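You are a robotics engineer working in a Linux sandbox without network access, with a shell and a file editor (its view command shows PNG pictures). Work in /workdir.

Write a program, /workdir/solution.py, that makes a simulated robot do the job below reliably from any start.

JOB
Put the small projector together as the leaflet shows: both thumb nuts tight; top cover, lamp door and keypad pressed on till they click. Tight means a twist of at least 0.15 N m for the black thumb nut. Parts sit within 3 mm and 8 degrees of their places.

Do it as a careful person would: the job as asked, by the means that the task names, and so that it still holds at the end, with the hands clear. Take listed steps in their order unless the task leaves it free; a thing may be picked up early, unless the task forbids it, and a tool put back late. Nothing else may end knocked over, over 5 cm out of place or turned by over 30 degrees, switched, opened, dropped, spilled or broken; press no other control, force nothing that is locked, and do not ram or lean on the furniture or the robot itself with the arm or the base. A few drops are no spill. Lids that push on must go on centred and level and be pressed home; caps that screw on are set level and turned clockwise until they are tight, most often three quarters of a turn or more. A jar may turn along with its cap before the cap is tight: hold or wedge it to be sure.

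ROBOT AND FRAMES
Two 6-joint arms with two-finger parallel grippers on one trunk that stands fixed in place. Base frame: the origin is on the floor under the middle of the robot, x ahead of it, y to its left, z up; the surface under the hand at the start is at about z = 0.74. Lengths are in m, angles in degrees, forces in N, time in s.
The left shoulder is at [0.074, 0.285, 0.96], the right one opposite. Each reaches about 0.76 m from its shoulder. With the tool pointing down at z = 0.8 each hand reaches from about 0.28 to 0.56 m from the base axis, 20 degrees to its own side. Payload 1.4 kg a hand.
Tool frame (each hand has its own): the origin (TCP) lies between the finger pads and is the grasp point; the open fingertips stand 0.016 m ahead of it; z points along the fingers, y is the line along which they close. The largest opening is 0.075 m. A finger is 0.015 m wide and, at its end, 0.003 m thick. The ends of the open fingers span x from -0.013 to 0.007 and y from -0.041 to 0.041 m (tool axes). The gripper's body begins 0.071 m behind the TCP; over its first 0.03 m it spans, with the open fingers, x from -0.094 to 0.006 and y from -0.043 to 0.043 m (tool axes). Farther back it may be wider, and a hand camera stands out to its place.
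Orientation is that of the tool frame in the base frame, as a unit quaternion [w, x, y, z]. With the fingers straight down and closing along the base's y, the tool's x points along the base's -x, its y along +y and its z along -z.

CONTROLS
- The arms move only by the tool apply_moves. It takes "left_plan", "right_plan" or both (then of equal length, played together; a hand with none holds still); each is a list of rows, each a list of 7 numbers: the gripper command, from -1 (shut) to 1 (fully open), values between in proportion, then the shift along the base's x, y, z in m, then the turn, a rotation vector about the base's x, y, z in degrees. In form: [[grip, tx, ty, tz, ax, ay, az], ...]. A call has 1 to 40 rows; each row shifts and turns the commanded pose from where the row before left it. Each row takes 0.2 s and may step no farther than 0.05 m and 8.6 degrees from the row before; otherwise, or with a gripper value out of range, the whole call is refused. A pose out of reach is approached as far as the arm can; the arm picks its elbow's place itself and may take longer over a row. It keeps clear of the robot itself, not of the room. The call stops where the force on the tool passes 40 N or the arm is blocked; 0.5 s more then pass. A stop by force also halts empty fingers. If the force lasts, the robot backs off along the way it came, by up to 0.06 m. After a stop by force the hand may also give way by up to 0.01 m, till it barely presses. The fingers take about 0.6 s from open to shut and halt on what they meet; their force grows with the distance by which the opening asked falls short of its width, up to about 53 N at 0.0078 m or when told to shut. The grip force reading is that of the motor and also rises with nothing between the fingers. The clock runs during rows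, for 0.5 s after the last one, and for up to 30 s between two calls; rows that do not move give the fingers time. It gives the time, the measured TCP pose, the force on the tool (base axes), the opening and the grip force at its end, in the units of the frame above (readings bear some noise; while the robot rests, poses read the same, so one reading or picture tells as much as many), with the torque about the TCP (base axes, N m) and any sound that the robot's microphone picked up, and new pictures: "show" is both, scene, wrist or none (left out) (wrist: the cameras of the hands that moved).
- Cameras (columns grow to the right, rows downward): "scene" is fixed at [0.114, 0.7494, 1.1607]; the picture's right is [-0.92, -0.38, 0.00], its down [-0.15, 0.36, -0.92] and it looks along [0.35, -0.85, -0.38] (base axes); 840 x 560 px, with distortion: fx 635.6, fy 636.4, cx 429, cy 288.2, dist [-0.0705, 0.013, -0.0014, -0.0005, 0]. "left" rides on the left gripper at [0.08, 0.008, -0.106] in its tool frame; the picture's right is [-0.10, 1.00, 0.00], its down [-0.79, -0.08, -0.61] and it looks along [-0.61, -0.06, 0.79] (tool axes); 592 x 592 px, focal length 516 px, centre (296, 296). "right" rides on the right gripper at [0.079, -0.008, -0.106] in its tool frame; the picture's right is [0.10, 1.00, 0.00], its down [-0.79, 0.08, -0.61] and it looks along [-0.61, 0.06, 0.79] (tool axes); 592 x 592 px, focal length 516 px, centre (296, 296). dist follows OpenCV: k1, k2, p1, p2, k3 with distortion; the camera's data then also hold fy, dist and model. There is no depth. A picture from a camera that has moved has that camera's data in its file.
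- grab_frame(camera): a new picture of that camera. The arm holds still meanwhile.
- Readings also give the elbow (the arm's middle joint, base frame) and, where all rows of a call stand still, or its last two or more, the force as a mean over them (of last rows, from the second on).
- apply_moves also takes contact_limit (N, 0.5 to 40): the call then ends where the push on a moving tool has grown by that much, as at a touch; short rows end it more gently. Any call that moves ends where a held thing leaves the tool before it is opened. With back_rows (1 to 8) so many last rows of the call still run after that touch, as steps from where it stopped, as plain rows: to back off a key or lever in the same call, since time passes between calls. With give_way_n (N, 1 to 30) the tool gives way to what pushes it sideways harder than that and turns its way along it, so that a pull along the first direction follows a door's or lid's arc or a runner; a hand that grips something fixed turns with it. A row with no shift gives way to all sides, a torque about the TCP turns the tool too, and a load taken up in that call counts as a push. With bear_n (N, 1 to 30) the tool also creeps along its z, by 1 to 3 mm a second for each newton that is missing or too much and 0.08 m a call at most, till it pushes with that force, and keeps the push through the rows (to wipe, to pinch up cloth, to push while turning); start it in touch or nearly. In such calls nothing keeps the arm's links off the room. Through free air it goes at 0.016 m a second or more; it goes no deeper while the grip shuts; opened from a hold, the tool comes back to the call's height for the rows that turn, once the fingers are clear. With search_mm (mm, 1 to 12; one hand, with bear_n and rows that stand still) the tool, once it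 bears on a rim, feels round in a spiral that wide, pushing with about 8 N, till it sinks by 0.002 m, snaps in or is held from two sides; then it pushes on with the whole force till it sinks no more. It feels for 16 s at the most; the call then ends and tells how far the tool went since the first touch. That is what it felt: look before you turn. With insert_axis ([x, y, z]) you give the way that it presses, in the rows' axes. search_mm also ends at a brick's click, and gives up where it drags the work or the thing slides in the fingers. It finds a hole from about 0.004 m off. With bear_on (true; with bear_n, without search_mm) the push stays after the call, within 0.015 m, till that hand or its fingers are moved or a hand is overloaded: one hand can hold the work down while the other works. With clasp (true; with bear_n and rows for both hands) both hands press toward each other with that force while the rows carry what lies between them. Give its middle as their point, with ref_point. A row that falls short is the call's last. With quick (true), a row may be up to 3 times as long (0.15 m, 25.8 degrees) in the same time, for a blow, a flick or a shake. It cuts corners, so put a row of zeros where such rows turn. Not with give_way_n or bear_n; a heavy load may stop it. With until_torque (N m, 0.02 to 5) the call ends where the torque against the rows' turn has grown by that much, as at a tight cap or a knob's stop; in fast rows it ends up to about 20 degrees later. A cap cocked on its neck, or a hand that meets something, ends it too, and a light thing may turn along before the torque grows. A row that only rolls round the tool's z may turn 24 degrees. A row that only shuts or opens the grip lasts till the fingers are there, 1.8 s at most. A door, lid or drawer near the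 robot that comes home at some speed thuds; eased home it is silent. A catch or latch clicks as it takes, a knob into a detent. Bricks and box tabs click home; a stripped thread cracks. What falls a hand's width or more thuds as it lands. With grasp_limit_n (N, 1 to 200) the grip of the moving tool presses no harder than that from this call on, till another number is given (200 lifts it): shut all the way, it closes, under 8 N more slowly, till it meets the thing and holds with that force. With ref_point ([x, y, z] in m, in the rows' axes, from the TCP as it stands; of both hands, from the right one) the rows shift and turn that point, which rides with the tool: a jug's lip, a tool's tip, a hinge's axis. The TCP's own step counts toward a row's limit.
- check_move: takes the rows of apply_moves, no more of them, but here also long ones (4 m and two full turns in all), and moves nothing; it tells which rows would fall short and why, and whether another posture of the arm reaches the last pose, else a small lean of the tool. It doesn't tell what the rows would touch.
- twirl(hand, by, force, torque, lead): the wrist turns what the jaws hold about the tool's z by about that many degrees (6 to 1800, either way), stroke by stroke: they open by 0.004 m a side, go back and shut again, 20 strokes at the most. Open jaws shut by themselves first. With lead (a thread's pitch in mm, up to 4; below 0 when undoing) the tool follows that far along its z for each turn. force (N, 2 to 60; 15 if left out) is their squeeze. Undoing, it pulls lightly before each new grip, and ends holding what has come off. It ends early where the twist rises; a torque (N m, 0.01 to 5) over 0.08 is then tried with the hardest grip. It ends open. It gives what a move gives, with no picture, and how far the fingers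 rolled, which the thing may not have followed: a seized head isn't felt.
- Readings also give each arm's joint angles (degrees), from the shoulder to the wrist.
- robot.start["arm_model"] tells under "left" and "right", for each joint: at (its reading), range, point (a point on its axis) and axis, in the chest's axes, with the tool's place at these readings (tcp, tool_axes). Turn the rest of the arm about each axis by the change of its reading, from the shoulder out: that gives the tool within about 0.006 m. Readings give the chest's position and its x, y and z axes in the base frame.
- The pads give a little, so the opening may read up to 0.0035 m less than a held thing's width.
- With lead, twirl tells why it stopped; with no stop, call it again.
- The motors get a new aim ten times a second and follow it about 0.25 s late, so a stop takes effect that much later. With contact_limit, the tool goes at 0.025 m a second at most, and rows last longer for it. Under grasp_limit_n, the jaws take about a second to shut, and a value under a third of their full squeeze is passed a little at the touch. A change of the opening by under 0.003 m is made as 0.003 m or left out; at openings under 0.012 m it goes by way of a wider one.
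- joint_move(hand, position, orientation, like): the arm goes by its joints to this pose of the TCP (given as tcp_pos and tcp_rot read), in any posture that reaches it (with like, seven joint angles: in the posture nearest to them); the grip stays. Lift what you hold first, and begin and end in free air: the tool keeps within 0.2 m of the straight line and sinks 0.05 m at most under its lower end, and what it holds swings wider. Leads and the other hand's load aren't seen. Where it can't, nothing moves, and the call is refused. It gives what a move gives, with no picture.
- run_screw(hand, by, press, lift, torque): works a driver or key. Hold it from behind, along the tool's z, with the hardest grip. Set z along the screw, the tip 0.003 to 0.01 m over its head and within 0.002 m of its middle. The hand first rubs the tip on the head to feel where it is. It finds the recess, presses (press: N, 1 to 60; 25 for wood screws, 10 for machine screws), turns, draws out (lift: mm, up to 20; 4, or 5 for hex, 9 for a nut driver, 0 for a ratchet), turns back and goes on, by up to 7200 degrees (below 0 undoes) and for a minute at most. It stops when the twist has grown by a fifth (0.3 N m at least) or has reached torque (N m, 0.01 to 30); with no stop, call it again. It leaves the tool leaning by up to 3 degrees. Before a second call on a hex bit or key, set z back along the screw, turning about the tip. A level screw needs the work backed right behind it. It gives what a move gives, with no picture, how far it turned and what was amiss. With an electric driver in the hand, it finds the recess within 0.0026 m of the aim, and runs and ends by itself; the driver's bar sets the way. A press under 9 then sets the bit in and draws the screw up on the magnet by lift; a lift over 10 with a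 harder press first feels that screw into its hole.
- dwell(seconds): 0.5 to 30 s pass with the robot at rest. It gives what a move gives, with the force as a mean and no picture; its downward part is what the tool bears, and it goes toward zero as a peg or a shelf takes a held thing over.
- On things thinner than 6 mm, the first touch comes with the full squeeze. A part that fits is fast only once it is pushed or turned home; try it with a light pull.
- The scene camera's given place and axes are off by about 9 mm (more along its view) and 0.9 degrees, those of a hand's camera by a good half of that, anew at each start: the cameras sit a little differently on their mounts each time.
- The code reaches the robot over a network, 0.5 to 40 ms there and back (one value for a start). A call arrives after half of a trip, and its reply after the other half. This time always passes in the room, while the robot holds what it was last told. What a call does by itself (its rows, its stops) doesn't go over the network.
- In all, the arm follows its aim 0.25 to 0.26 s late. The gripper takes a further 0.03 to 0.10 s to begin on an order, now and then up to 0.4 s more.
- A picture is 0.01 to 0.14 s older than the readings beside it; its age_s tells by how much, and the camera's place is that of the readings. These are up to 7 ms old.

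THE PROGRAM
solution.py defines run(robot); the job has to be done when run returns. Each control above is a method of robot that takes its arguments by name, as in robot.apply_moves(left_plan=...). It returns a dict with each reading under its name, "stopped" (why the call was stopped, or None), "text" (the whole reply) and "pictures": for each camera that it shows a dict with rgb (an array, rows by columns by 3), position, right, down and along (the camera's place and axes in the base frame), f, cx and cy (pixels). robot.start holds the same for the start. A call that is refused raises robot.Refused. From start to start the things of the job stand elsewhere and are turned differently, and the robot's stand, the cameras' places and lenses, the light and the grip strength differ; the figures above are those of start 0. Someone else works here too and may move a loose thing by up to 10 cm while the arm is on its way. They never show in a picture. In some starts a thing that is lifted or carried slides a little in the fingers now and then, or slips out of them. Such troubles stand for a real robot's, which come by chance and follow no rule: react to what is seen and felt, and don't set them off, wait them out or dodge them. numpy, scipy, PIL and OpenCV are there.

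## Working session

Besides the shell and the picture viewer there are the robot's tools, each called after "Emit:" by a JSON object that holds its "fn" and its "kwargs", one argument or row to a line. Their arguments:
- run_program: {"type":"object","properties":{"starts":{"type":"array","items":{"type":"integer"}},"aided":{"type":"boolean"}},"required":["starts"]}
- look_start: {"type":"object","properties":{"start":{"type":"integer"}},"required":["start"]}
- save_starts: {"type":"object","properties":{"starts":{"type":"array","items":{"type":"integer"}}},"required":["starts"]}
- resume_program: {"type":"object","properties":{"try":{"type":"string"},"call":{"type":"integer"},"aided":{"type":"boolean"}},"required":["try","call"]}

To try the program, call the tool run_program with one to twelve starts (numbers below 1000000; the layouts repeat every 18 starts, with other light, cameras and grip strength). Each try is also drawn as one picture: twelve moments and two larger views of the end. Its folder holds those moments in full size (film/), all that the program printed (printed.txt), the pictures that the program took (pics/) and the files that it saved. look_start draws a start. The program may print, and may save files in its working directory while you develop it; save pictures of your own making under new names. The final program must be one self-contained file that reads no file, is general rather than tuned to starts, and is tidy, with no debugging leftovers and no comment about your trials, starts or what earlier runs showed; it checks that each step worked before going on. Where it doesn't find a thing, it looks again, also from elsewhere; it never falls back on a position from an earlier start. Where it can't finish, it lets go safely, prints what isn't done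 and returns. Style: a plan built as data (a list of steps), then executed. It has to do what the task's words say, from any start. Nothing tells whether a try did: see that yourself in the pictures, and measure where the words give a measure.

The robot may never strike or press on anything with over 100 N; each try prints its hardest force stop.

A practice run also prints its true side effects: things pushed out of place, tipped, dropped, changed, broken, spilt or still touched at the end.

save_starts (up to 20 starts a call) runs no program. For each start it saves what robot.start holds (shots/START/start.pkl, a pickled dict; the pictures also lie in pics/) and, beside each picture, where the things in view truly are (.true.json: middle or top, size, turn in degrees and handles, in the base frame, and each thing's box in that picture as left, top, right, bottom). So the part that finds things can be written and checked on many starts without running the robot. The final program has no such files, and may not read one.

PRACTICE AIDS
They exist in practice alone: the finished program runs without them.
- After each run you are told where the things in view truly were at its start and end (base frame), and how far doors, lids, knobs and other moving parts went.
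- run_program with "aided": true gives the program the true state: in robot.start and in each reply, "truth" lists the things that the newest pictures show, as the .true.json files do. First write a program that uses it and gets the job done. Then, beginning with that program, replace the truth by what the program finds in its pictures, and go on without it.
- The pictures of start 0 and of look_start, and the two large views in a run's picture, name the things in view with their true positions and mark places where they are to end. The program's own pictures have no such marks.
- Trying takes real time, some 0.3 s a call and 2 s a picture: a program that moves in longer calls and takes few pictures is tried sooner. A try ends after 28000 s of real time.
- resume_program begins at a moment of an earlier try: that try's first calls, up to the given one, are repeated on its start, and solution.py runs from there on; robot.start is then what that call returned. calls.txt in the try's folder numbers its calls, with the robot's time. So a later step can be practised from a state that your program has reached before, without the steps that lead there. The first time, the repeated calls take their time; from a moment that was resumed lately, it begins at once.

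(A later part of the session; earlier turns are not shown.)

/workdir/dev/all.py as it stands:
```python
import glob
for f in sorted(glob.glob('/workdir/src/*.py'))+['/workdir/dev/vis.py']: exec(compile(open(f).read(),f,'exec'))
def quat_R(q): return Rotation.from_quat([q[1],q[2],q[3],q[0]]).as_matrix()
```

Emit:
{"fn": "run_program", "kwargs": {
  "starts": [47,34,35,36,38,40,41,46]
}}

```text
start 47: the program ran to its end; ended at 1031 s after 693 calls; force stops 0; side effects: mini power is still touched; picture: runs/034_start47/film.png
truly, at the start (base frame, m): projector bottom case middle [0.607, -0.149, 0.764], turned -160.0 degrees; optical unit middle [0.677, -0.541, 0.761], turned 29.0 degrees; colour wheel cassette middle [0.425, -0.355, 0.771], turned 0.0 degrees; lamp cartridge middle [0.578, -0.523, 0.764], turned 23.0 degrees; exhaust fan middle [0.427, -0.511, 0.765], turned -163.0 degrees; lamp blower middle [0.644, -0.431, 0.748], turned 1.0 degrees; ballast card middle [0.362, -0.457, 0.758], turned 133.0 degrees; mains board middle [0.633, -0.312, 0.752], turned 89.0 degrees; small loudspeaker middle [0.531, -0.445, 0.755], turned -14.0 degrees; pleated filter middle [0.425, -0.271, 0.769], turned 0.0 degrees; video board middle [0.382, 0.091, 0.748], turned -100.0 degrees; board spacer middle [0.371, -0.227, 0.752], turned -20.0 degrees; board spacer middle [0.386, -0.108, 0.752], turned -157.0 degrees; black thumb nut middle [0.36, 0.218, 0.749], turned -151.0 degrees; black thumb nut middle [0.445, 0.332, 0.749], turned 145.0 degrees; projector top cover middle [0.631, 0.148, 0.761], turned -6.0 degrees
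truly, at the end (base frame, m): projector bottom case middle [0.453, -0.104, 0.764], turned 105.0 degrees; optical unit middle [0.489, -0.059, 0.769], turned 105.0 degrees; colour wheel cassette middle [0.483, -0.105, 0.771], turned -165.0 degrees; lamp cartridge middle [0.498, -0.141, 0.772], turned 105.0 degrees; exhaust fan middle [0.505, -0.182, 0.773], turned -165.0 degrees; lamp blower middle [0.443, -0.175, 0.756], turned -165.0 degrees; ballast card middle [0.408, -0.179, 0.766], turned -75.0 degrees; mains board middle [0.288, -0.546, 0.938], turned 38.0 degrees; small loudspeaker middle [0.531, -0.445, 0.755], turned -14.0 degrees; pleated filter middle [0.425, -0.271, 0.769], turned 0.0 degrees; video board middle [0.382, 0.091, 0.748], turned -100.0 degrees; board spacer middle [0.371, -0.227, 0.752], turned -20.0 degrees; board spacer middle [0.535, -0.34, 0.752], turned 103.0 degrees; black thumb nut middle [0.36, 0.218, 0.749], turned -151.0 degrees; black thumb nut middle [0.445, 0.332, 0.749], turned 145.0 degrees; projector top cover middle [0.631, 0.148, 0.761], turned -6.0 degrees
Could not fit the mains board: the mains board is nowhere to be seen. Neither this nor the 15 steps after it are done.
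 0:14v 1:hhh 3:h 5:h 6:h 8:hTgFF | step 99 real 993 cpu 142

start 34: the program ran to its end; ended at 962 s after 633 calls; force stops 0; side effects: mini power on the floor; picture: runs/034_start34/film.png
truly, at the start (base frame, m): projector bottom case middle [0.584, -0.033, 0.764], turned -88.0 degrees; optical unit middle [0.565, -0.199, 0.761], turned 3.0 degrees; colour wheel cassette middle [0.468, -0.291, 0.771], turned 6.0 degrees; lamp cartridge middle [0.638, -0.402, 0.764], turned -92.0 degrees; exhaust fan middle [0.556, -0.296, 0.765], turned 117.0 degrees; lamp blower middle [0.572, -0.374, 0.748], turned 178.0 degrees; ballast card middle [0.507, -0.351, 0.766], turned -77.0 degrees; mains board middle [0.701, -0.275, 0.752], turned 96.0 degrees; small loudspeaker middle [0.37, -0.428, 0.755], turned -22.0 degrees; pleated filter middle [0.459, -0.208, 0.769], turned 6.0 degrees; video board middle [0.518, 0.182, 0.748], turned -103.0 degrees; board spacer middle [0.713, -0.07, 0.752], turned -151.0 degrees; board spacer middle [0.394, -0.2, 0.752], turned -56.0 degrees; black thumb nut middle [0.452, 0.019, 0.749], turned 33.0 degrees; black thumb nut middle [0.458, -0.129, 0.749], turned 178.0 degrees; projector top cover middle [0.704, 0.23, 0.761], turned -134.0 degrees
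truly, at the end (base frame, m): projector bottom case middle [0.469, -0.538, 0.764], turned 75.0 degrees; optical unit middle [0.523, -0.516, 0.769], turned 75.0 degrees; colour wheel cassette middle [0.494, -0.553, 0.771], turned 165.0 degrees; lamp cartridge middle [0.49, -0.591, 0.772], turned -105.0 degrees; exhaust fan middle [0.475, -0.63, 0.773], turned 165.0 degrees; lamp blower middle [0.425, -0.594, 0.756], turned 165.0 degrees; ballast card middle [0.392, -0.579, 0.766], turned -105.0 degrees; mains board middle [0.162, 0.487, 0.012], turned 87.0 degrees; small loudspeaker middle [0.37, -0.428, 0.755], turned -22.0 degrees; pleated filter middle [0.459, -0.208, 0.769], turned 6.0 degrees; board spacer middle [0.713, -0.07, 0.752], turned -151.0 degrees; board spacer middle [0.394, -0.2, 0.752], turned -56.0 degrees; black thumb nut middle [0.458, -0.129, 0.749], turned 178.0 degrees; projector top cover middle [0.704, 0.23, 0.761], turned -134.0 degrees; lamp door middle [0.415, 0.405, 0.749], turned 164.0 degrees; slotted module holder middle [0.467, -0.291, 0.748], turned -84.0 degrees
Could not fit the mains board: the mains board is nowhere to be seen. Neither this nor the 15 steps after it are done.
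 0:16v 1:h 5:h 8:hTgFF | step 99 real 839 cpu 88

start 35: the program ran to its end; ended at 1457 s after 1006 calls; force stops 0; side effects: none; picture: runs/034_start35/film.png
truly, at the start (base frame, m): projector bottom case middle [0.517, -0.063, 0.764], turned -89.0 degrees; optical unit middle [0.558, -0.247, 0.761], turned -67.0 degrees; colour wheel cassette middle [0.431, -0.31, 0.771], turned 2.0 degrees; lamp cartridge middle [0.716, -0.281, 0.764], turned -1.0 degrees; exhaust fan middle [0.42, -0.465, 0.765], turned 46.0 degrees; lamp blower middle [0.592, -0.359, 0.748], turned 72.0 degrees; ballast card middle [0.367, -0.258, 0.758], turned -90.0 degrees; mains board middle [0.693, -0.106, 0.752], turned 143.0 degrees; small loudspeaker middle [0.528, -0.387, 0.755], turned -43.0 degrees; pleated filter middle [0.428, -0.226, 0.769], turned 2.0 degrees; video board middle [0.458, 0.155, 0.748], turned -94.0 degrees; board spacer middle [0.388, -0.163, 0.752], turned -153.0 degrees; board spacer middle [0.542, 0.121, 0.752], turned -133.0 degrees; black thumb nut middle [0.392, -0.067, 0.749], turned -143.0 degrees; black thumb nut middle [0.361, 0.321, 0.749], turned -9.0 degrees; projector top cover middle [0.605, 0.308, 0.761], turned 81.0 degrees
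truly, at the end (base frame, m): projector bottom case middle [0.481, -0.077, 0.764], turned 135.0 degrees; optical unit middle [0.49, -0.019, 0.769], turned 135.0 degrees; projector top cover middle [0.481, -0.077, 0.786], turned 135.0 degrees; lamp door middle [0.538, -0.085, 0.81], turned -45.0 degrees; keypad middle [0.435, -0.08, 0.807], turned -45.0 degrees; slotted module holder middle [0.431, -0.31, 0.748], turned -88.0 degrees
The projector is put together.
 0:16v 1:hhh 5:h 8:h 11:x 16:h 22:hxx | step 99 real 1542 cpu 100

start 36: the program ran to its end; ended at 1408 s after 941 calls; force stops 0; side effects: none; picture: runs/034_start36/film.png
truly, at the start (base frame, m): projector bottom case middle [0.421, -0.072, 0.764], turned -96.0 degrees; optical unit middle [0.386, -0.263, 0.761], turned 63.0 degrees; colour wheel cassette middle [0.275, -0.355, 0.771], turned 0.0 degrees; lamp cartridge middle [0.458, -0.535, 0.764], turned 36.0 degrees; exhaust fan middle [0.565, -0.481, 0.765], turned -16.0 degrees; lamp blower middle [0.558, -0.351, 0.748], turned 33.0 degrees; ballast card middle [0.303, -0.2, 0.758], turned -75.0 degrees; mains board middle [0.432, -0.411, 0.752], turned 102.0 degrees; small loudspeaker middle [0.499, -0.239, 0.755], turned 51.0 degrees; pleated filter middle [0.275, -0.271, 0.769], turned 0.0 degrees; video board middle [0.316, 0.122, 0.748], turned -92.0 degrees; board spacer middle [0.57, -0.13, 0.752], turned -97.0 degrees; board spacer middle [0.307, -0.001, 0.752], turned -175.0 degrees; black thumb nut middle [0.539, -0.036, 0.749], turned -8.0 degrees; black thumb nut middle [0.29, 0.217, 0.749], turned -119.0 degrees; projector top cover middle [0.451, 0.198, 0.761], turned 81.0 degrees
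truly, at the end (base frame, m): projector bottom case middle [0.42, -0.122, 0.764], turned 88.0 degrees; projector top cover middle [0.42, -0.122, 0.786], turned 88.0 degrees; lamp door middle [0.452, -0.169, 0.81], turned -91.0 degrees; keypad middle [0.385, -0.091, 0.807], turned -92.0 degrees; slotted module holder middle [0.275, -0.355, 0.748], turned -90.0 degrees
The projector is put together.
 0:19v 1:h 2:g 3:F 4:h 14:x 18:xNxNgTF 22:h | step 99 real 1591 cpu 137

start 38: the program ran to its end; ended at 2029 s after 1422 calls; force stops 0; side effects: none; picture: runs/034_start38/film.png
truly, at the start (base frame, m): projector bottom case middle [0.545, -0.1, 0.764], turned -90.0 degrees; optical unit middle [0.699, -0.087, 0.761], turned 41.0 degrees; colour wheel cassette middle [0.447, -0.358, 0.771], turned 3.0 degrees; lamp cartridge middle [0.401, -0.574, 0.764], turned -111.0 degrees; exhaust fan middle [0.407, -0.226, 0.765], turned 28.0 degrees; lamp blower middle [0.603, -0.474, 0.748], turned 122.0 degrees; ballast card middle [0.732, -0.295, 0.758], turned -15.0 degrees; mains board middle [0.567, -0.352, 0.752], turned 7.0 degrees; small loudspeaker middle [0.534, -0.232, 0.755], turned 1.0 degrees; pleated filter middle [0.443, -0.274, 0.769], turned 3.0 degrees; video board middle [0.508, 0.1, 0.748], turned -109.0 degrees; board spacer middle [0.409, -0.078, 0.752], turned -41.0 degrees; board spacer middle [0.529, -0.284, 0.752], turned 72.0 degrees; black thumb nut middle [0.406, -0.03, 0.749], turned -151.0 degrees; black thumb nut middle [0.416, 0.272, 0.749], turned -77.0 degrees; projector top cover middle [0.685, 0.142, 0.761], turned -81.0 degrees
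truly, at the end (base frame, m): projector bottom case middle [0.466, -0.105, 0.764], turned 90.0 degrees; projector top cover middle [0.466, -0.105, 0.786], turned 90.0 degrees; lamp door middle [0.5, -0.151, 0.81], turned 90.0 degrees; keypad middle [0.43, -0.075, 0.807], turned 90.0 degrees; slotted module holder middle [0.445, -0.358, 0.748], turned -86.0 degrees
The projector is put together.
 0:11v 1:hhhh 3:h 6:h 7:gTFRhhxxxxxx 16:xx 18:hTgFTgFxNxNxNxNxNxNxNxNxNTgFUTgF 20:x 22:h | step 99 real 2295 cpu 152

start 40: the program ran to its end; ended at 1518 s after 1024 calls; force stops 0; side effects: none; picture: runs/034_start40/film.png
truly, at the start (base frame, m): projector bottom case middle [0.561, -0.085, 0.764], turned 90.0 degrees; optical unit middle [0.416, -0.179, 0.761], turned -124.0 degrees; colour wheel cassette middle [0.425, -0.355, 0.771], turned 0.0 degrees; lamp cartridge middle [0.585, -0.321, 0.764], turned -121.0 degrees; exhaust fan middle [0.541, -0.485, 0.765], turned 80.0 degrees; lamp blower middle [0.68, -0.294, 0.748], turned 91.0 degrees; ballast card middle [0.487, -0.517, 0.758], turned 102.0 degrees; mains board middle [0.746, -0.39, 0.752], turned 10.0 degrees; small loudspeaker middle [0.363, -0.307, 0.755], turned 93.0 degrees; pleated filter middle [0.425, -0.271, 0.769], turned 0.0 degrees; video board middle [0.51, 0.119, 0.748], turned 73.0 degrees; board spacer middle [0.715, -0.141, 0.752], turned -147.0 degrees; board spacer middle [0.424, -0.082, 0.752], turned -9.0 degrees; black thumb nut middle [0.534, 0.225, 0.749], turned -50.0 degrees; black thumb nut middle [0.377, 0.13, 0.749], turned 120.0 degrees; projector top cover middle [0.652, 0.228, 0.761], turned -93.0 degrees
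truly, at the end (base frame, m): projector bottom case middle [0.485, -0.098, 0.764], turned 105.0 degrees; projector top cover middle [0.485, -0.098, 0.786], turned 105.0 degrees; lamp door middle [0.53, -0.134, 0.81], turned 106.0 degrees; keypad middle [0.444, -0.079, 0.807], turned 105.0 degrees; slotted module holder middle [0.424, -0.355, 0.748], turned -90.0 degrees
The projector is put together.
 0:10v 1:hhh 6:h 8:h 11:x 12:h 14:hx 16:gTF 18:h 20:xx 22:h | step 99 real 1551 cpu 103

start 41: the program ran to its end; ended at 1554 s after 1031 calls; force stops 0; side effects: none; picture: runs/034_start41/film.png
truly, at the start (base frame, m): projector bottom case middle [0.545, 0.0, 0.764], turned -90.0 degrees; optical unit middle [0.686, 0.002, 0.761], turned 25.0 degrees; colour wheel cassette middle [0.419, -0.27, 0.771], turned 1.0 degrees; lamp cartridge middle [0.648, -0.418, 0.764], turned -163.0 degrees; exhaust fan middle [0.549, -0.408, 0.765], turned -81.0 degrees; lamp blower middle [0.532, -0.267, 0.748], turned 178.0 degrees; ballast card middle [0.436, -0.477, 0.758], turned -96.0 degrees; mains board middle [0.409, -0.092, 0.752], turned -75.0 degrees; small loudspeaker middle [0.699, -0.139, 0.755], turned 28.0 degrees; pleated filter middle [0.417, -0.186, 0.769], turned 1.0 degrees; video board middle [0.449, 0.199, 0.748], turned -71.0 degrees; board spacer middle [0.414, 0.064, 0.752], turned 154.0 degrees; board spacer middle [0.487, 0.323, 0.752], turned -93.0 degrees; black thumb nut middle [0.515, -0.143, 0.749], turned 163.0 degrees; black thumb nut middle [0.364, 0.218, 0.749], turned -112.0 degrees; projector top cover middle [0.609, 0.252, 0.761], turned -89.0 degrees
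truly, at the end (base frame, m): projector bottom case middle [0.459, 0.492, 0.764], turned 107.0 degrees; projector top cover middle [0.459, 0.492, 0.786], turned 107.0 degrees; lamp door middle [0.505, 0.458, 0.81], turned 107.0 degrees; keypad middle [0.417, 0.51, 0.807], turned -73.0 degrees; slotted module holder middle [0.419, -0.27, 0.748], turned -89.0 degrees
The projector is put together.
 0:12v 1:hh 2:h 3:h 4:h 5:h 6:h 7:h 9:h 10:h 14:hx 20:x | step 99 real 1601 cpu 102

start 46: the program ran to its end; ended at 1360 s after 901 calls; force stops 0; side effects: none; picture: runs/034_start46/film.png
truly, at the start (base frame, m): projector bottom case middle [0.445, -0.05, 0.764], turned -90.0 degrees; optical unit middle [0.444, -0.214, 0.761], turned -88.0 degrees; colour wheel cassette middle [0.331, -0.294, 0.771], turned 0.0 degrees; lamp cartridge middle [0.568, -0.22, 0.764], turned 42.0 degrees; exhaust fan middle [0.305, -0.457, 0.765], turned -8.0 degrees; lamp blower middle [0.318, -0.109, 0.748], turned -55.0 degrees; ballast card middle [0.474, -0.324, 0.758], turned 32.0 degrees; mains board middle [0.414, -0.52, 0.752], turned 99.0 degrees; small loudspeaker middle [0.563, -0.328, 0.755], turned -65.0 degrees; pleated filter middle [0.33, -0.21, 0.769], turned 0.0 degrees; video board middle [0.579, -0.006, 0.748], turned 85.0 degrees; board spacer middle [0.387, 0.088, 0.752], turned 98.0 degrees; board spacer middle [0.369, 0.167, 0.752], turned -121.0 degrees; black thumb nut middle [0.323, 0.031, 0.749], turned 172.0 degrees; black thumb nut middle [0.347, 0.307, 0.749], turned 65.0 degrees; projector top cover middle [0.542, 0.188, 0.761], turned 85.0 degrees
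truly, at the end (base frame, m): projector bottom case middle [0.445, -0.082, 0.764], turned 120.0 degrees; projector top cover middle [0.445, -0.082, 0.786], turned 120.0 degrees; lamp door middle [0.497, -0.104, 0.81], turned -60.0 degrees; keypad middle [0.399, -0.073, 0.807], turned -60.0 degrees; slotted module holder middle [0.33, -0.294, 0.748], turned -89.0 degrees
The projector is put together.
 0:12v 1:hh 13:h 14:h 22:hxx | step 99 real 1502 cpu 107
```

```bash
cd /workdir; for s in 47 34; do echo == $s; awk '/STEP 8/{f=1} f' runs/034_start$s/trace.txt | cut -c1-200 | head -32; done
```

```text
== 47
 505.4 STEP 8 fit the mains board call 352
 505.4   PICK mains right at [ 641.9 -308. ] tilt 38 w 27 
 512.5     see#70 mains 0.81/900 d0.8,0.1
 515.6     settled [-0.7 -0.2 -1.5  0.1  0.   0.1] 3s
 517.2     descended [-4.3 -0.1 -2.5  0.2  1.   0.1]
 518.5     closed 27.6 26.6
 519.3     see#71 mains 0.53/770 d1.8,0.6 | spacer 2 1.00/45 d1.1,0.6
 519.3   SET mains [ 496. -552.] -105 lean 0
 524.1     see#72 mains 0.52/770 d0.2,0.1 | speaker 0.99/93 d0.8,0.0
 527.3     settled [ 0.4 -0.1  0.6 -0.2 -0.1  0. ] 3s
 529.1     descended [-1.1  1.1 -1.1 -0.   0.3 -0.1]
 543.5     see#73 mains 0.14/842 d1.9,0.6 REJ | mains~ 0.14/732 s19 d20.9,6.7 REJ
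 543.5   TROUBLE the mains board is not where it was
 543.5   RECOVER mains
 543.5   FORGET mains
 544.9   FIND case ['mains']
 549.4     scan#74 right spacer 2:1.9 keypad:2.2 speaker:1.5 holder:2.3 | missing 1
 552.4     scan#75 right keypad:2.2 spacer 2:1.9 speaker:1.5 holder:2.3 | missing 1
 555.7     scan#76 right spacer 2:1.9 keypad:2.2 holder:2.3 | missing 1
 558.9     scan#77 right speaker:1.5 keypad:2.2 | missing 1
 562.7     scan#78 right ballast:1.8 spacer 2:1.9 blower:2.4 wheel:1.6 filter:2.2 optics:1.9 case:2.3 spacer 1:1.8 cover:2.9 video:2.2 lamp:2.2 fan:2.0 holder:2.3 | missing 1
 567.5     scan#79 right case:2.3 cover:2.9 video:2.2 door:2.5 optics:1.9 nut 1:1.9 nut 2:1.9 | missing 1
 571.9     scan#80 right cover:2.9 lamp:2.2 wheel:1.6 optics:1.9 case:2.3 fan:2.0 | missing 1
 576.2     scan#81 right blower:2.4 spacer 2:1.9 ballast:1.8 holder:2.3 filter:2.2 case:2.3 spacer 1:1.8 lamp:2.2 keypad:2.2 fan:2.0 | missing 1
 583.4     scan#82 right blower:2.4 ballast:1.8 holder:2.3 wheel:1.6 door:2.5 nut 2:1.9 filter:2.2 optics:1.9 case:2.3 nut 1:1.9 spacer 1:1.8 cover:2.9 video:2.2 lamp:2.2 fan:2.0 | missing 1
 594.1     scan#83 left door:2.5 cover:2.9 nut 2:1.9 | missing 1
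 598.0     scan#84 left cover:2.9 door:2.5 | missing 1
 601.8     scan#85 left door:2.5 cover:2.9 nut 2:1.9 | missing 1
 605.0     scan#86 left  | missing 1
 610.3     scan#87 left ballast:1.8 blower:2.4 spacer 2:1.9 holder:2.3 wheel:1.6 door:2.5 filter:2.2 optics:1.9 nut 1:1.9 case:2.3 spacer 1:1.8 cover:2.9 video:2.2 lamp:2.2 fan:2.0 nut 2:1.9 | missing
 614.2     scan#88 left case:2.3 cover:2.9 video:2.2 door:2.5 nut 1:1.9 nut 2:1.9 | missing 1
 618.5     scan#89 left wheel:1.6 cover:2.9 optics:1.9 case:2.3 lamp:2.2 | missing 1
== 34
 437.8 STEP 8 fit the mains board call 288
 437.8   PICK mains right at [ 692.8 -278.3] tilt 38 w 27 
 445.8     see#56 mains 0.79/900 d1.0,0.0
 450.6     settled [ 0.4 -0.1  1.8  0.1  0.  -0.1] 5s
 452.2     descended [-3.4 -0.  -3.7  0.   1.2  0. ]
 453.5     closed 27.5 26.7
 454.2     see#57 mains 0.66/744 d1.6,0.6
 454.2   SET mains [496. -72.] -45 lean 0
 458.8     see#58 mains 0.55/746 d0.3,0.2 | cover 0.86/115 d1.6,0.1 | video 0.94/671 d0.6,0.1 | nut 1 0.93/103 d0.6,0.2 | nut 2 0.99/115 d0.3,0.1 | spacer 1 0.79/48 d0.4,0.1
 462.0     settled [1.2 1.  1.6 0.3 0.1 0. ] 3s
 463.9     descended [-1.   1.6 -1.3  0.1  0.4 -0. ]
 481.4     see#59 cover 0.77/132 d0.9,0.1 | video 0.93/692 d0.1,0.0 | mains 0.07/900 d6.7,0.5 REJ | mains~ 0.15/809 s20 d24.9,0.5 REJ | nut 1 0.95/70 d0.3,0.0 | nut 2 0.98/96 d0.2,0.1 | spacer 1 0.70/
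 481.4   TROUBLE the mains board is not where it was
 481.4   RECOVER mains
 481.4   FORGET mains
 483.4   FIND case ['mains']
 494.0     scan#60 right filter:2.5 cover:2.9 video:2.0 door:2.9 nut 2:1.7 keypad:2.3 nut 1:1.8 holder:2.3 spacer 1:1.9 | missing 1
 497.5     scan#61 right cover:2.9 holder:2.3 video:2.0 door:2.9 keypad:2.3 nut 1:1.8 nut 2:1.7 spacer 1:1.9 | missing 1
 502.4     scan#62 right filter:2.5 spacer 2:1.9 door:2.9 nut 1:1.8 spacer 1:1.9 cover:2.9 video:2.0 nut 2:1.7 keypad:2.3 holder:2.3 | missing 1
 507.3       ! apply_moves {} {'heard': 'thud'}
 507.3     scan#63 right filter:2.5 spacer 2:1.9 blower:2.4 ballast:1.4 speaker:1.6 wheel:2.3 optics:1.7 case:2.4 nut 1:1.8 spacer 1:1.9 cover:2.9 lamp:1.9 holder:2.3 | missing 1
 511.7     scan#64 right cover:2.9 video:2.0 keypad:2.3 nut 2:1.7 spacer 1:1.9 | missing 1
 515.6     scan#65 right optics:1.7 case:2.4 holder:2.3 lamp:1.9 | missing 1
 520.0     scan#66 right ballast:1.4 blower:2.4 speaker:1.6 fan:2.2 wheel:2.3 optics:1.7 case:2.4 lamp:1.9 holder:2.3 | missing 1
 526.7     scan#67 right filter:2.5 spacer 2:1.9 door:2.9 nut 1:1.8 case:2.4 spacer 1:1.9 cover:2.9 holder:2.3 video:2.0 keypad:2.3 nut 2:1.7 | missing 1
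 535.0     scan#68 left door:2.9 cover:2.9 video:2.0 | missing 1
 537.6     scan#69 left cover:2.9 video:2.0 | missing 1
 542.0     scan#70 left door:2.9 cover:2.9 video:2.0 | missing 1
 548.8     scan#71 left case:2.4 filter:2.5 spacer 2:1.9 cover:2.9 holder:2.3 speaker:1.6 video:2.0 keypad:2.3 nut 1:1.8 nut 2:1.7 | missing 1
 554.4     scan#72 left cover:2.9 | missing 1
 559.2     scan#73 left cover:2.9 video:2.0 spacer 1:1.9 | missing 1
 564.3     scan#74 left door:2.9 | missing 1
```

```bash
cd /workdir && cat src/g_arm.py
```

```text
# ---------------------------------------------------------------- the arms

LONGEST, EASY_REACH, HEADROOM = 0.5157, 0.495, 0.018
MOST_LAG = np.array([9, 9, 10, 2, 2.5, 1.5])
SLACK = np.array([0.7, 0.7, 0.7, 0.7, 0.8, 0.9])
STIFFNESS = np.radians([80, 80, 80, 10, 10, 10])
PUSHES, FIRM_PUSH = (8, 14, 19, 24, 29, 33, 36), 24


class Trouble(Exception):
    """A step did not go as it should."""


class Impossible(Exception):
    """The work cannot go on."""


class Lost(Trouble):
    """A thing is not where it was taken to be."""

    def __init__(self, thing):
        super().__init__(f"the {thing.kind.title} is not where it was")
        self.thing = thing


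def tool_turn(yaw, tilt=0.0):
    """The tool pointing down, its camera behind it, and tilted ahead in the direction of yaw."""
    return rz(yaw) @ ry(-tilt) @ DOWN


def camera_pose(picture):
    axes = np.array([picture[name] for name in ("right", "down", "along")]).T
    return pose(picture["position"], Rotation.from_matrix(axes).as_matrix())


def tool_pose(reply, hand):
    w, x, y, z = reply[hand + "_tcp_rot"]
    return pose(reply[hand + "_tcp_pos"], Rotation.from_quat([x, y, z, w]).as_matrix())


def within_reach(side, posture, reach):
    """The pose of a posture, with the wrist drawn in and the hand tipped up as far as the joints need."""
    posture = posture.copy()
    posture[1] = min(posture[1], np.sqrt(reach ** 2 - posture[2] ** 2))
    posture[3] -= max(0.0, joints_at(side, posture)[3] - JOINT_HIGH[3] + 2)
    return pose_of(side, posture)


def levelled(side, postures):
    """A way through postures on which the hand tilts no more than its two ends ask, if the wrist allows that."""
    first, last = (pose_of(side, posture) for posture in postures[[0, -1]])
    last, way = flat(0, 0, 0, -yaw_of(last @ inv(first))) @ last, postures.copy()
    for t, posture in zip(np.linspace(0, 1, len(way)), way):
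        wrist = pose_of(side, posture) @ flat(-HAND_OFFSET, 0, -HAND_LENGTH)
        R = blend(first, last, t)[:3, :3]
        wrist[:3, :3] = rz(yaw_of(wrist[:3, :3] @ R.T)) @ R
        posture[3:] = posture_of(side, wrist @ flat(HAND_OFFSET, 0, HAND_LENGTH))[3:]
    q = joints_at(side, way.T).T[:, 4:]
    allowed = np.all((q > JOINT_LOW[4:]) & (q < JOINT_HIGH[4:])) and np.abs(np.diff(way[:, 3:], axis=0)).max() < 20
    return way if allowed else postures


class Arm:
    """Moves one hand to true poses, and takes its pictures."""

    def __init__(self, robot, hand, world):
        self.robot, self.hand, self.side, self.world = robot, hand, SIDES[hand], world
        self.eye, self.gain, self.held, self.hold, self.heard = world.eyes[hand], None, None, None, ""
        self.take_in(robot.start)
        self.aim, self.bias, self.grip = self.read, np.zeros(6), FULL_OPENING

    def take_in(self, reply):
        self.reply, self.read = reply, tool_pose(reply, self.hand)
        self.opening = reply[self.hand + "_opening"]
        self.force, self.torque = (reply[self.hand + name][2] for name in ("_contact_force", "_wrist_torque"))
        self.heard += str(reply.get("heard") or "")
        self.eye.set_reading(self.read)

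    @property
    def T(self):
        return self.eye.T

    def play(self, path, pace=1.0, **options):
        """Runs through poses as the arm reads them, and openings of the jaws; tells why it stopped early, if it did."""
        rows = []
        for item in path:
            if np.ndim(item) == 0:
                self.grip, item = item, self.aim
            shift, turning = item[:3, 3] - self.aim[:3, 3], turn_of(item[:3, :3] @ self.aim[:3, :3].T)
            q = np.array([joints_of(self.side, T) for T in (item, self.aim)])
            bending = np.ptp(q, axis=0)[1:4].max() / np.clip((q[:, 2].min() - 25) / 4, 1.2, 9)
            n = int(np.ceil(max(1, max(length(shift) / 0.049, length(turning) / 8.5) / pace, bending)))
            grip = float(np.clip(2 * self.grip / FULL_OPENING - 1, -1, 1))
            rows += [[grip, *(shift / n).tolist(), *(turning / n).tolist()]] * n
            self.aim = item
        if pace > 1:
            options["quick"] = True
        for first in range(0, len(rows), 40):
            self.take_in(self.robot.apply_moves(**{self.hand + "_plan": rows[first:first + 40]}, **options))
            why = self.reply["stopped"] or next((text for key, text in self.reply.items() if "out of reach" in key), None)
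            if why:
                self.resync()
                return why
        return None

    def move(self, path, **options):
        why = self.play(path, **options)
        if why:
            raise Trouble(why)

    def rest(self):
        """Waits till the arm stands still."""
        for _ in range(4):
            before = self.read
            self.play([self.grip])
            if gap_between(before, self.read)[0] < 0.001:
                break

    def resync(self):
        self.aim, self.bias = self.read, np.clip(self.bias, -MOST_LAG, MOST_LAG)

    def retrim(self):
        """In free air: renews the trim of the aim wherever it is off by more than friction explains."""
        lag = twist(self.aim, self.read)
        self.bias = np.where(np.abs(lag - self.bias) > (5, 5, 5, 1.5, 1.5, 1.5), lag, self.bias)

    def aim_for(self, T, push=0.0):
        """What to command so that the soft joints hold the tool at T while it pushes straight down."""
        aim = twisted(self.eye.reading_for(T), self.bias)
        q = joints_of(self.side, aim)
        here = tool_of(self.side, q)
        levers = np.array([(tool_of(self.side, q + step) - here)[2, 3] for step in np.eye(6) * 0.1]) / np.radians(0.1)
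        return tool_of(self.side, q - push * levers / STIFFNESS) @ inv(here) @ aim

    def go(self, T, **options):
        """Straight to a true pose."""
        self.move([self.aim_for(T)], **options)

    def set_grip(self, opening, **options):
        self.move([opening], **options)

    def path_between(self, A, B, level, step):
        """Poses from above A to above B at a height of the tool's centre; the joints turn evenly, or keep a load level."""
        ends = [raised(E, max(0.0, level - E[2, 3])) for E in (A, B)]
        first, last = (posture_of(self.side, E) for E in ends)
        n = int(np.ceil(max(1, np.abs(first - last)[[0, 3, 4, 5]].max() / 160 / step, gap_between(*ends)[0] / step)))
        postures, path = np.linspace(first, last, n + 1), []
        stretch = {k: np.clip(length(posture_of(self.side, E)[1:3]), EASY_REACH, LONGEST) for k, E in ((0, A), (n, B))}
        for k, posture in enumerate(postures if self.held is None else levelled(self.side, postures)):
            posture[2] += max(0.0, level - pose_of(self.side, posture)[2, 3])
            path.append(within_reach(self.side, posture, stretch.get(k, EASY_REACH)))
        return path

    def outline(self, opening=None):
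        """Points on the hand and on what it holds, in the tool's frame."""
        points = gripper_points(max(self.opening, self.grip) if opening is None else opening)[::4]
        if self.held is None:
            return points
        return np.vstack([points, carry(self.held.local, box_points(self.held.shape))])

    def relief(self, *without):
        return Relief(scene_of(t for t in self.world.known(*without) if not t.rides_with(self.eye)))

    def above(self, T, opening=None, spare=0.006):
        """The pose T, raised until the hand and its load are above all that is near."""
        return raised(T, max(0.0, self.relief().rise(carry(T, self.outline(opening))) + spare))

    def safe_level(self, T):
        """The lowest height of the tool's centre at which it passes over everything on its way to T."""
        relief, points, level = self.relief(), self.outline(), min(self.T[2, 3], T[2, 3])
        for P in self.path_between(self.T, T, level, 0.012):
            level = max(level, P[2, 3] + relief.rise(carry(P, points)) + HEADROOM)
        return level

    def travel(self, T, level=0.0):
        """To a true pose, over all that is known and no lower than level."""
        level = max(level, self.safe_level(T), (BENCH + 0.08) * (self.held is None))
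        self.retrim()
        goal = self.aim_for(T)
        level += max(goal[2, 3] - T[2, 3], self.aim[2, 3] - self.T[2, 3])
        path = self.path_between(self.aim, goal, level, 0.04 if self.held is None else 0.027)
        if path[0][2, 3] > self.aim[2, 3] + 0.005:
            path.insert(0, path[0])
        if path[-1][2, 3] > goal[2, 3] + 0.015:
            path += [path[-1], raised(goal, 0.01)]
        self.move(path + [goal])
        self.rest()

    def draw_back(self):
        """Up above all that is near, and in from full stretch."""
        posture = posture_of(self.side, self.aim_for(self.above(self.T, spare=0.015)))
        self.move([within_reach(self.side, posture, reach) for reach in (LONGEST, EASY_REACH)], pace=0.3)

    def miss(self, T):
        return twist(self.eye.reading_for(T), self.read)

    def descend(self, T, pace=0.2):
        """Straight down to a pose, making up for what friction holds back."""
        self.go(T, pace=pace)
        lag = self.miss(T)[2]
        if lag < -1.2:
            self.bias[2] += max(lag, -5.0)
            self.go(T, pace=pace)

    def settle(self, T, tolerance, tries=6):
        """Comes down to a pose, every joint from the same side each time, and trims the aim until it is met."""
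        for _ in range(tries):
            goal = self.aim_for(T)
            q = joints_of(self.side, goal)
            up = joints_of(self.side, raised(goal, 0.002)) - q
            away = up + np.where(up < -0.02, -1, 1) * SLACK
            run_in = [tool_of(self.side, q + away * share) @ inv(tool_of(self.side, q)) @ goal for share in (1, 1, 0.6, 0.25)]
            self.move(run_in + [goal])
            miss = self.miss(T)
            if length(miss[:2]) < tolerance and abs(miss[2]) < 1.5 + tolerance and length(miss[3:]) < 0.2 + 0.6 * tolerance:
                return
            self.bias += miss * (1.0 if length(miss[:3]) > 1.5 else 0.7)

    def push(self, T):
        """Bears down firmly at a pose, and harder still till a catch is heard."""
        for force in PUSHES:
            if self.play([self.aim_for(T, force)], pace=0.3) or self.clicked and force >= FIRM_PUSH:
                break
        self.play([self.aim_for(T)], pace=0.4)

    @property
    def clicked(self):
        """Whether a catch was heard to take, and not to let go since."""
        return self.heard.rfind("snap") > self.heard.rfind("pop")

    def look(self):
        picture = self.robot.grab_frame(camera=self.hand)["pictures"][self.hand]
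        view = View(picture, np.eye(4), gain=self.gain)
        self.gain = view.gain
        view.eye, view.read = self.eye, self.read
        view.mask = gripper_shape(self.opening, 0.8)
        self.world.attend(view)
        return view

    def find_fingers(self):
        """Learns where the open fingers are before the camera, from another side if need be; returns the view."""
        best = Fit(None)
        for yaw in (0, -30, 30):
            if yaw:
                self.go(self.T @ flat(0, 0, 0, yaw))
            view = self.look()
            shape, due = gripper_shape(self.opening), view.camera @ inv(self.eye.mount)
            view.fingers = []
            for nearer in (-0.008, 0, 0.008):
                fit = fit_pose(view, shape, shifted(due, view.camera[:3, 2] * nearer), belief(6, 0.4), (), 45, due)
                fit = fit_pose(view, shape, fit.T, belief(6, 0.4), (), 10, due)
                fit.T = inv(view.camera) @ fit.T
                best = max(best, fit, key=lambda fit: fit.share)
            if best.share > 0.65:
                break
        if best.share < 0.3:
            raise Impossible(f"the {self.hand} camera does not show the fingers")
        self.eye.fingers = best.T
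        self.eye.set_reading(self.read)
        self.world.aim(view)
        return view
```

```bash
cd /workdir && cat dev/mv2.py dev/show.py; python dev/mv2.py 34.47 515 546; python dev/show.py 34.47 70 71 72r 73r 74r -c=3
```

```text
exec(open('dev/all.py').read())
import pickle,sys
np.set_printoptions(precision=1,suppress=True,linewidth=200)
r,s=sys.argv[1].split('.'); a,b=map(float,sys.argv[2:4])
for m in pickle.load(open(f'runs/{int(r):03d}_start{s}/moves.pkl','rb')):
    if a<=m['t']<=b:
        p=posture_of(m['side'],m['read']); print(m['t'],m['held'],m['read'][:3,3]*1000,joints_of(m['side'],m['read']),'r %.3f'%np.hypot(p[1],p[2]),m['F'],'STOP' if m['why'] else twist(m['aim'],m['read'])[:3])
# show.py run i j k ... : overlays of the believed poses on logged pictures
exec(open('/workdir/dev/all.py').read())
import glob
def load(run):
    r,_,st=str(run).partition('.'); return pickle.load(open(glob.glob(f'/workdir/runs/{int(r):03d}_start{st or "*"}/log.pkl')[0],'rb'))
def view_of(l):
    v=View(dict(rgb=cv2.imdecode(l['jpg'],1),f=l['f'],cx=l['centre'][0]+.5,cy=l['centre'][1]+.5),l['cam'],[(gripper_shape(l['opening'],.8),l['tool'])])
    v.raw=cv2.imdecode(l['jpg'],1).astype(np.float32); v.rgb=(v.raw*v.gain).astype(np.float32); v.opponent=(v.rgb@TO_OPPONENT).astype(np.float32); return v
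def items_of(l): return {n:(Shape(case_solids(min(12,l['parts']))) if n=='case' and l.get('parts') else KINDS[n.split()[0]].shape,T) for n,T in l['things'].items() if n!='leaflet'}
if __name__=='__main__':
    a=[x for x in sys.argv[2:] if x[0]!='-']; o=dict(x[1:].split('=') for x in sys.argv[2:] if x[0]=='-')
    L=load(sys.argv[1]); ims=[]; box_=eval(o.get('box','(0,0,592,440)'))
    for i in a:
        if ':' in i: L=load(i.split(':')[0]); i=i.split(':')[1]
        l=L[int(i.rstrip('r'))]; ims.append(overlay(view_of(l),[] if i[-1]=='r' else list(items_of(l).values()),box_=box_,zoom=float(o.get('z',1.3))))
    sheet('/workdir/v/s.jpg',ims,int(o.get('c',2)),a)
515.6 None [ 628.9 -314.3  783. ] [-1.9 53.8 77.3 11.2 88.4 -0.7] r 0.439 [-0.6, 0.4, 1.9] [-3.2 -0.1 -5.4]
516.5 None [ 631.1 -314.4  770.8] [-1.8 55.3 77.8  8.7 88.5 -0.7] r 0.438 [-0.1, 0.6, 1.3] [-5.5 -0.  -8. ]
517.2 None [ 632.5 -314.4  769.2] [-1.8 55.6 77.8  8.  88.5 -0.7] r 0.438 [-1.2, 0.2, 3.0] [ -6.9  -0.  -10.5]
518.5 None [ 631.8 -314.5  765.4] [-1.9 56.1 77.6  8.1 88.1 -0.7] r 0.438 [-0.3, 0.0, 1.4] [-6.2  0.1 -6.7]
519.3 mains [ 629.7 -314.4  766.4] [-1.9 56.  77.1  9.5 88.1 -0.7] r 0.439 [-4.2, 0.3, -1.7] [-0.5  0.   2.8]
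523.5 mains [ 475.6 -553.   789.4] [-34.   38.4 104.6   0.9  78.3 -15.2] r 0.362 [3.5, -1.5, -0.5] [ 2.1 -2.5  0.8]
524.1 mains [ 475.7 -552.8  789.4] [-34.   38.3 104.6   0.9  78.3 -15.2] r 0.362 [0.7, -0.5, -0.3] [ 2.  -2.7  0.8]
525.8 mains [ 477.  -553.8  779.9] [-34.   40.  104.4  -0.5  78.3 -14.9] r 0.363 [0.8, 0.0, 0.1] [ 1.3 -2.1  1.3]
527.3 mains [ 480.5 -555.9  777.8] [-34.2  40.6 104.5  -2.3  77.6 -14.8] r 0.363 [0.3, 0.4, -0.9] [ 1.7 -2.1  1.9]
528.4 mains [ 481.3 -556.4  767.2] [-34.2  42.2 104.7  -4.3  77.6 -14.8] r 0.362 [0.6, 1.5, 0.2] [ 0.8 -1.8  0. ]
529.1 mains [ 481.9 -557.2  767. ] [-34.3  42.4 104.6  -4.5  77.5 -14.9] r 0.362 [-0.6, -0.6, 0.9] [ 0.2 -1.  -1. ]
534.6 mains [ 485.5 -558.8  769.5] [-34.2  42.3 104.8  -5.8  77.4 -15.1] r 0.362 [-0.2, -0.3, 1.6] [-3.4  0.6 -3.5]
535.5 None [ 481.6 -556.   775.8] [-34.2  41.  104.6  -3.1  77.3 -15.1] r 0.362 [0.3, -0.1, -2.6] [ 5.3 -4.7 11.3]
541.0 None [ 482.2 -556.1  776.5] [-34.2  40.9 104.8  -3.4  77.3 -15.1] r 0.362 [0.7, 0.3, -0.8] [ 4.7 -4.6 10.6]
542.4 None [ 482.2 -556.1  776.6] [-34.2  40.8 104.8  -3.4  77.3 -15.1] r 0.362 [0.2, 0.0, -2.3] [ 4.7 -4.6 10.5]
543.5 None [ 482.2 -556.1  776.6] [-34.2  40.8 104.8  -3.4  77.3 -15.1] r 0.362 [0.3, -0.9, -1.7] [ 4.7 -4.6 10.5]
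544.2 None [ 482.5 -556.8  775.4] [-34.2  41.  105.1  -4.3  77.3 -15.1] r 0.361 [-3.7, 2.9, 1.3] [ 1.  -1.4  1.2]
544.9 None [ 482.1 -556.2  775. ] [-34.2  41.  105.   -3.9  77.1 -15.4] r 0.361 [-0.1, 0.5, -0.9] [ 1.4 -2.   1.6]
```

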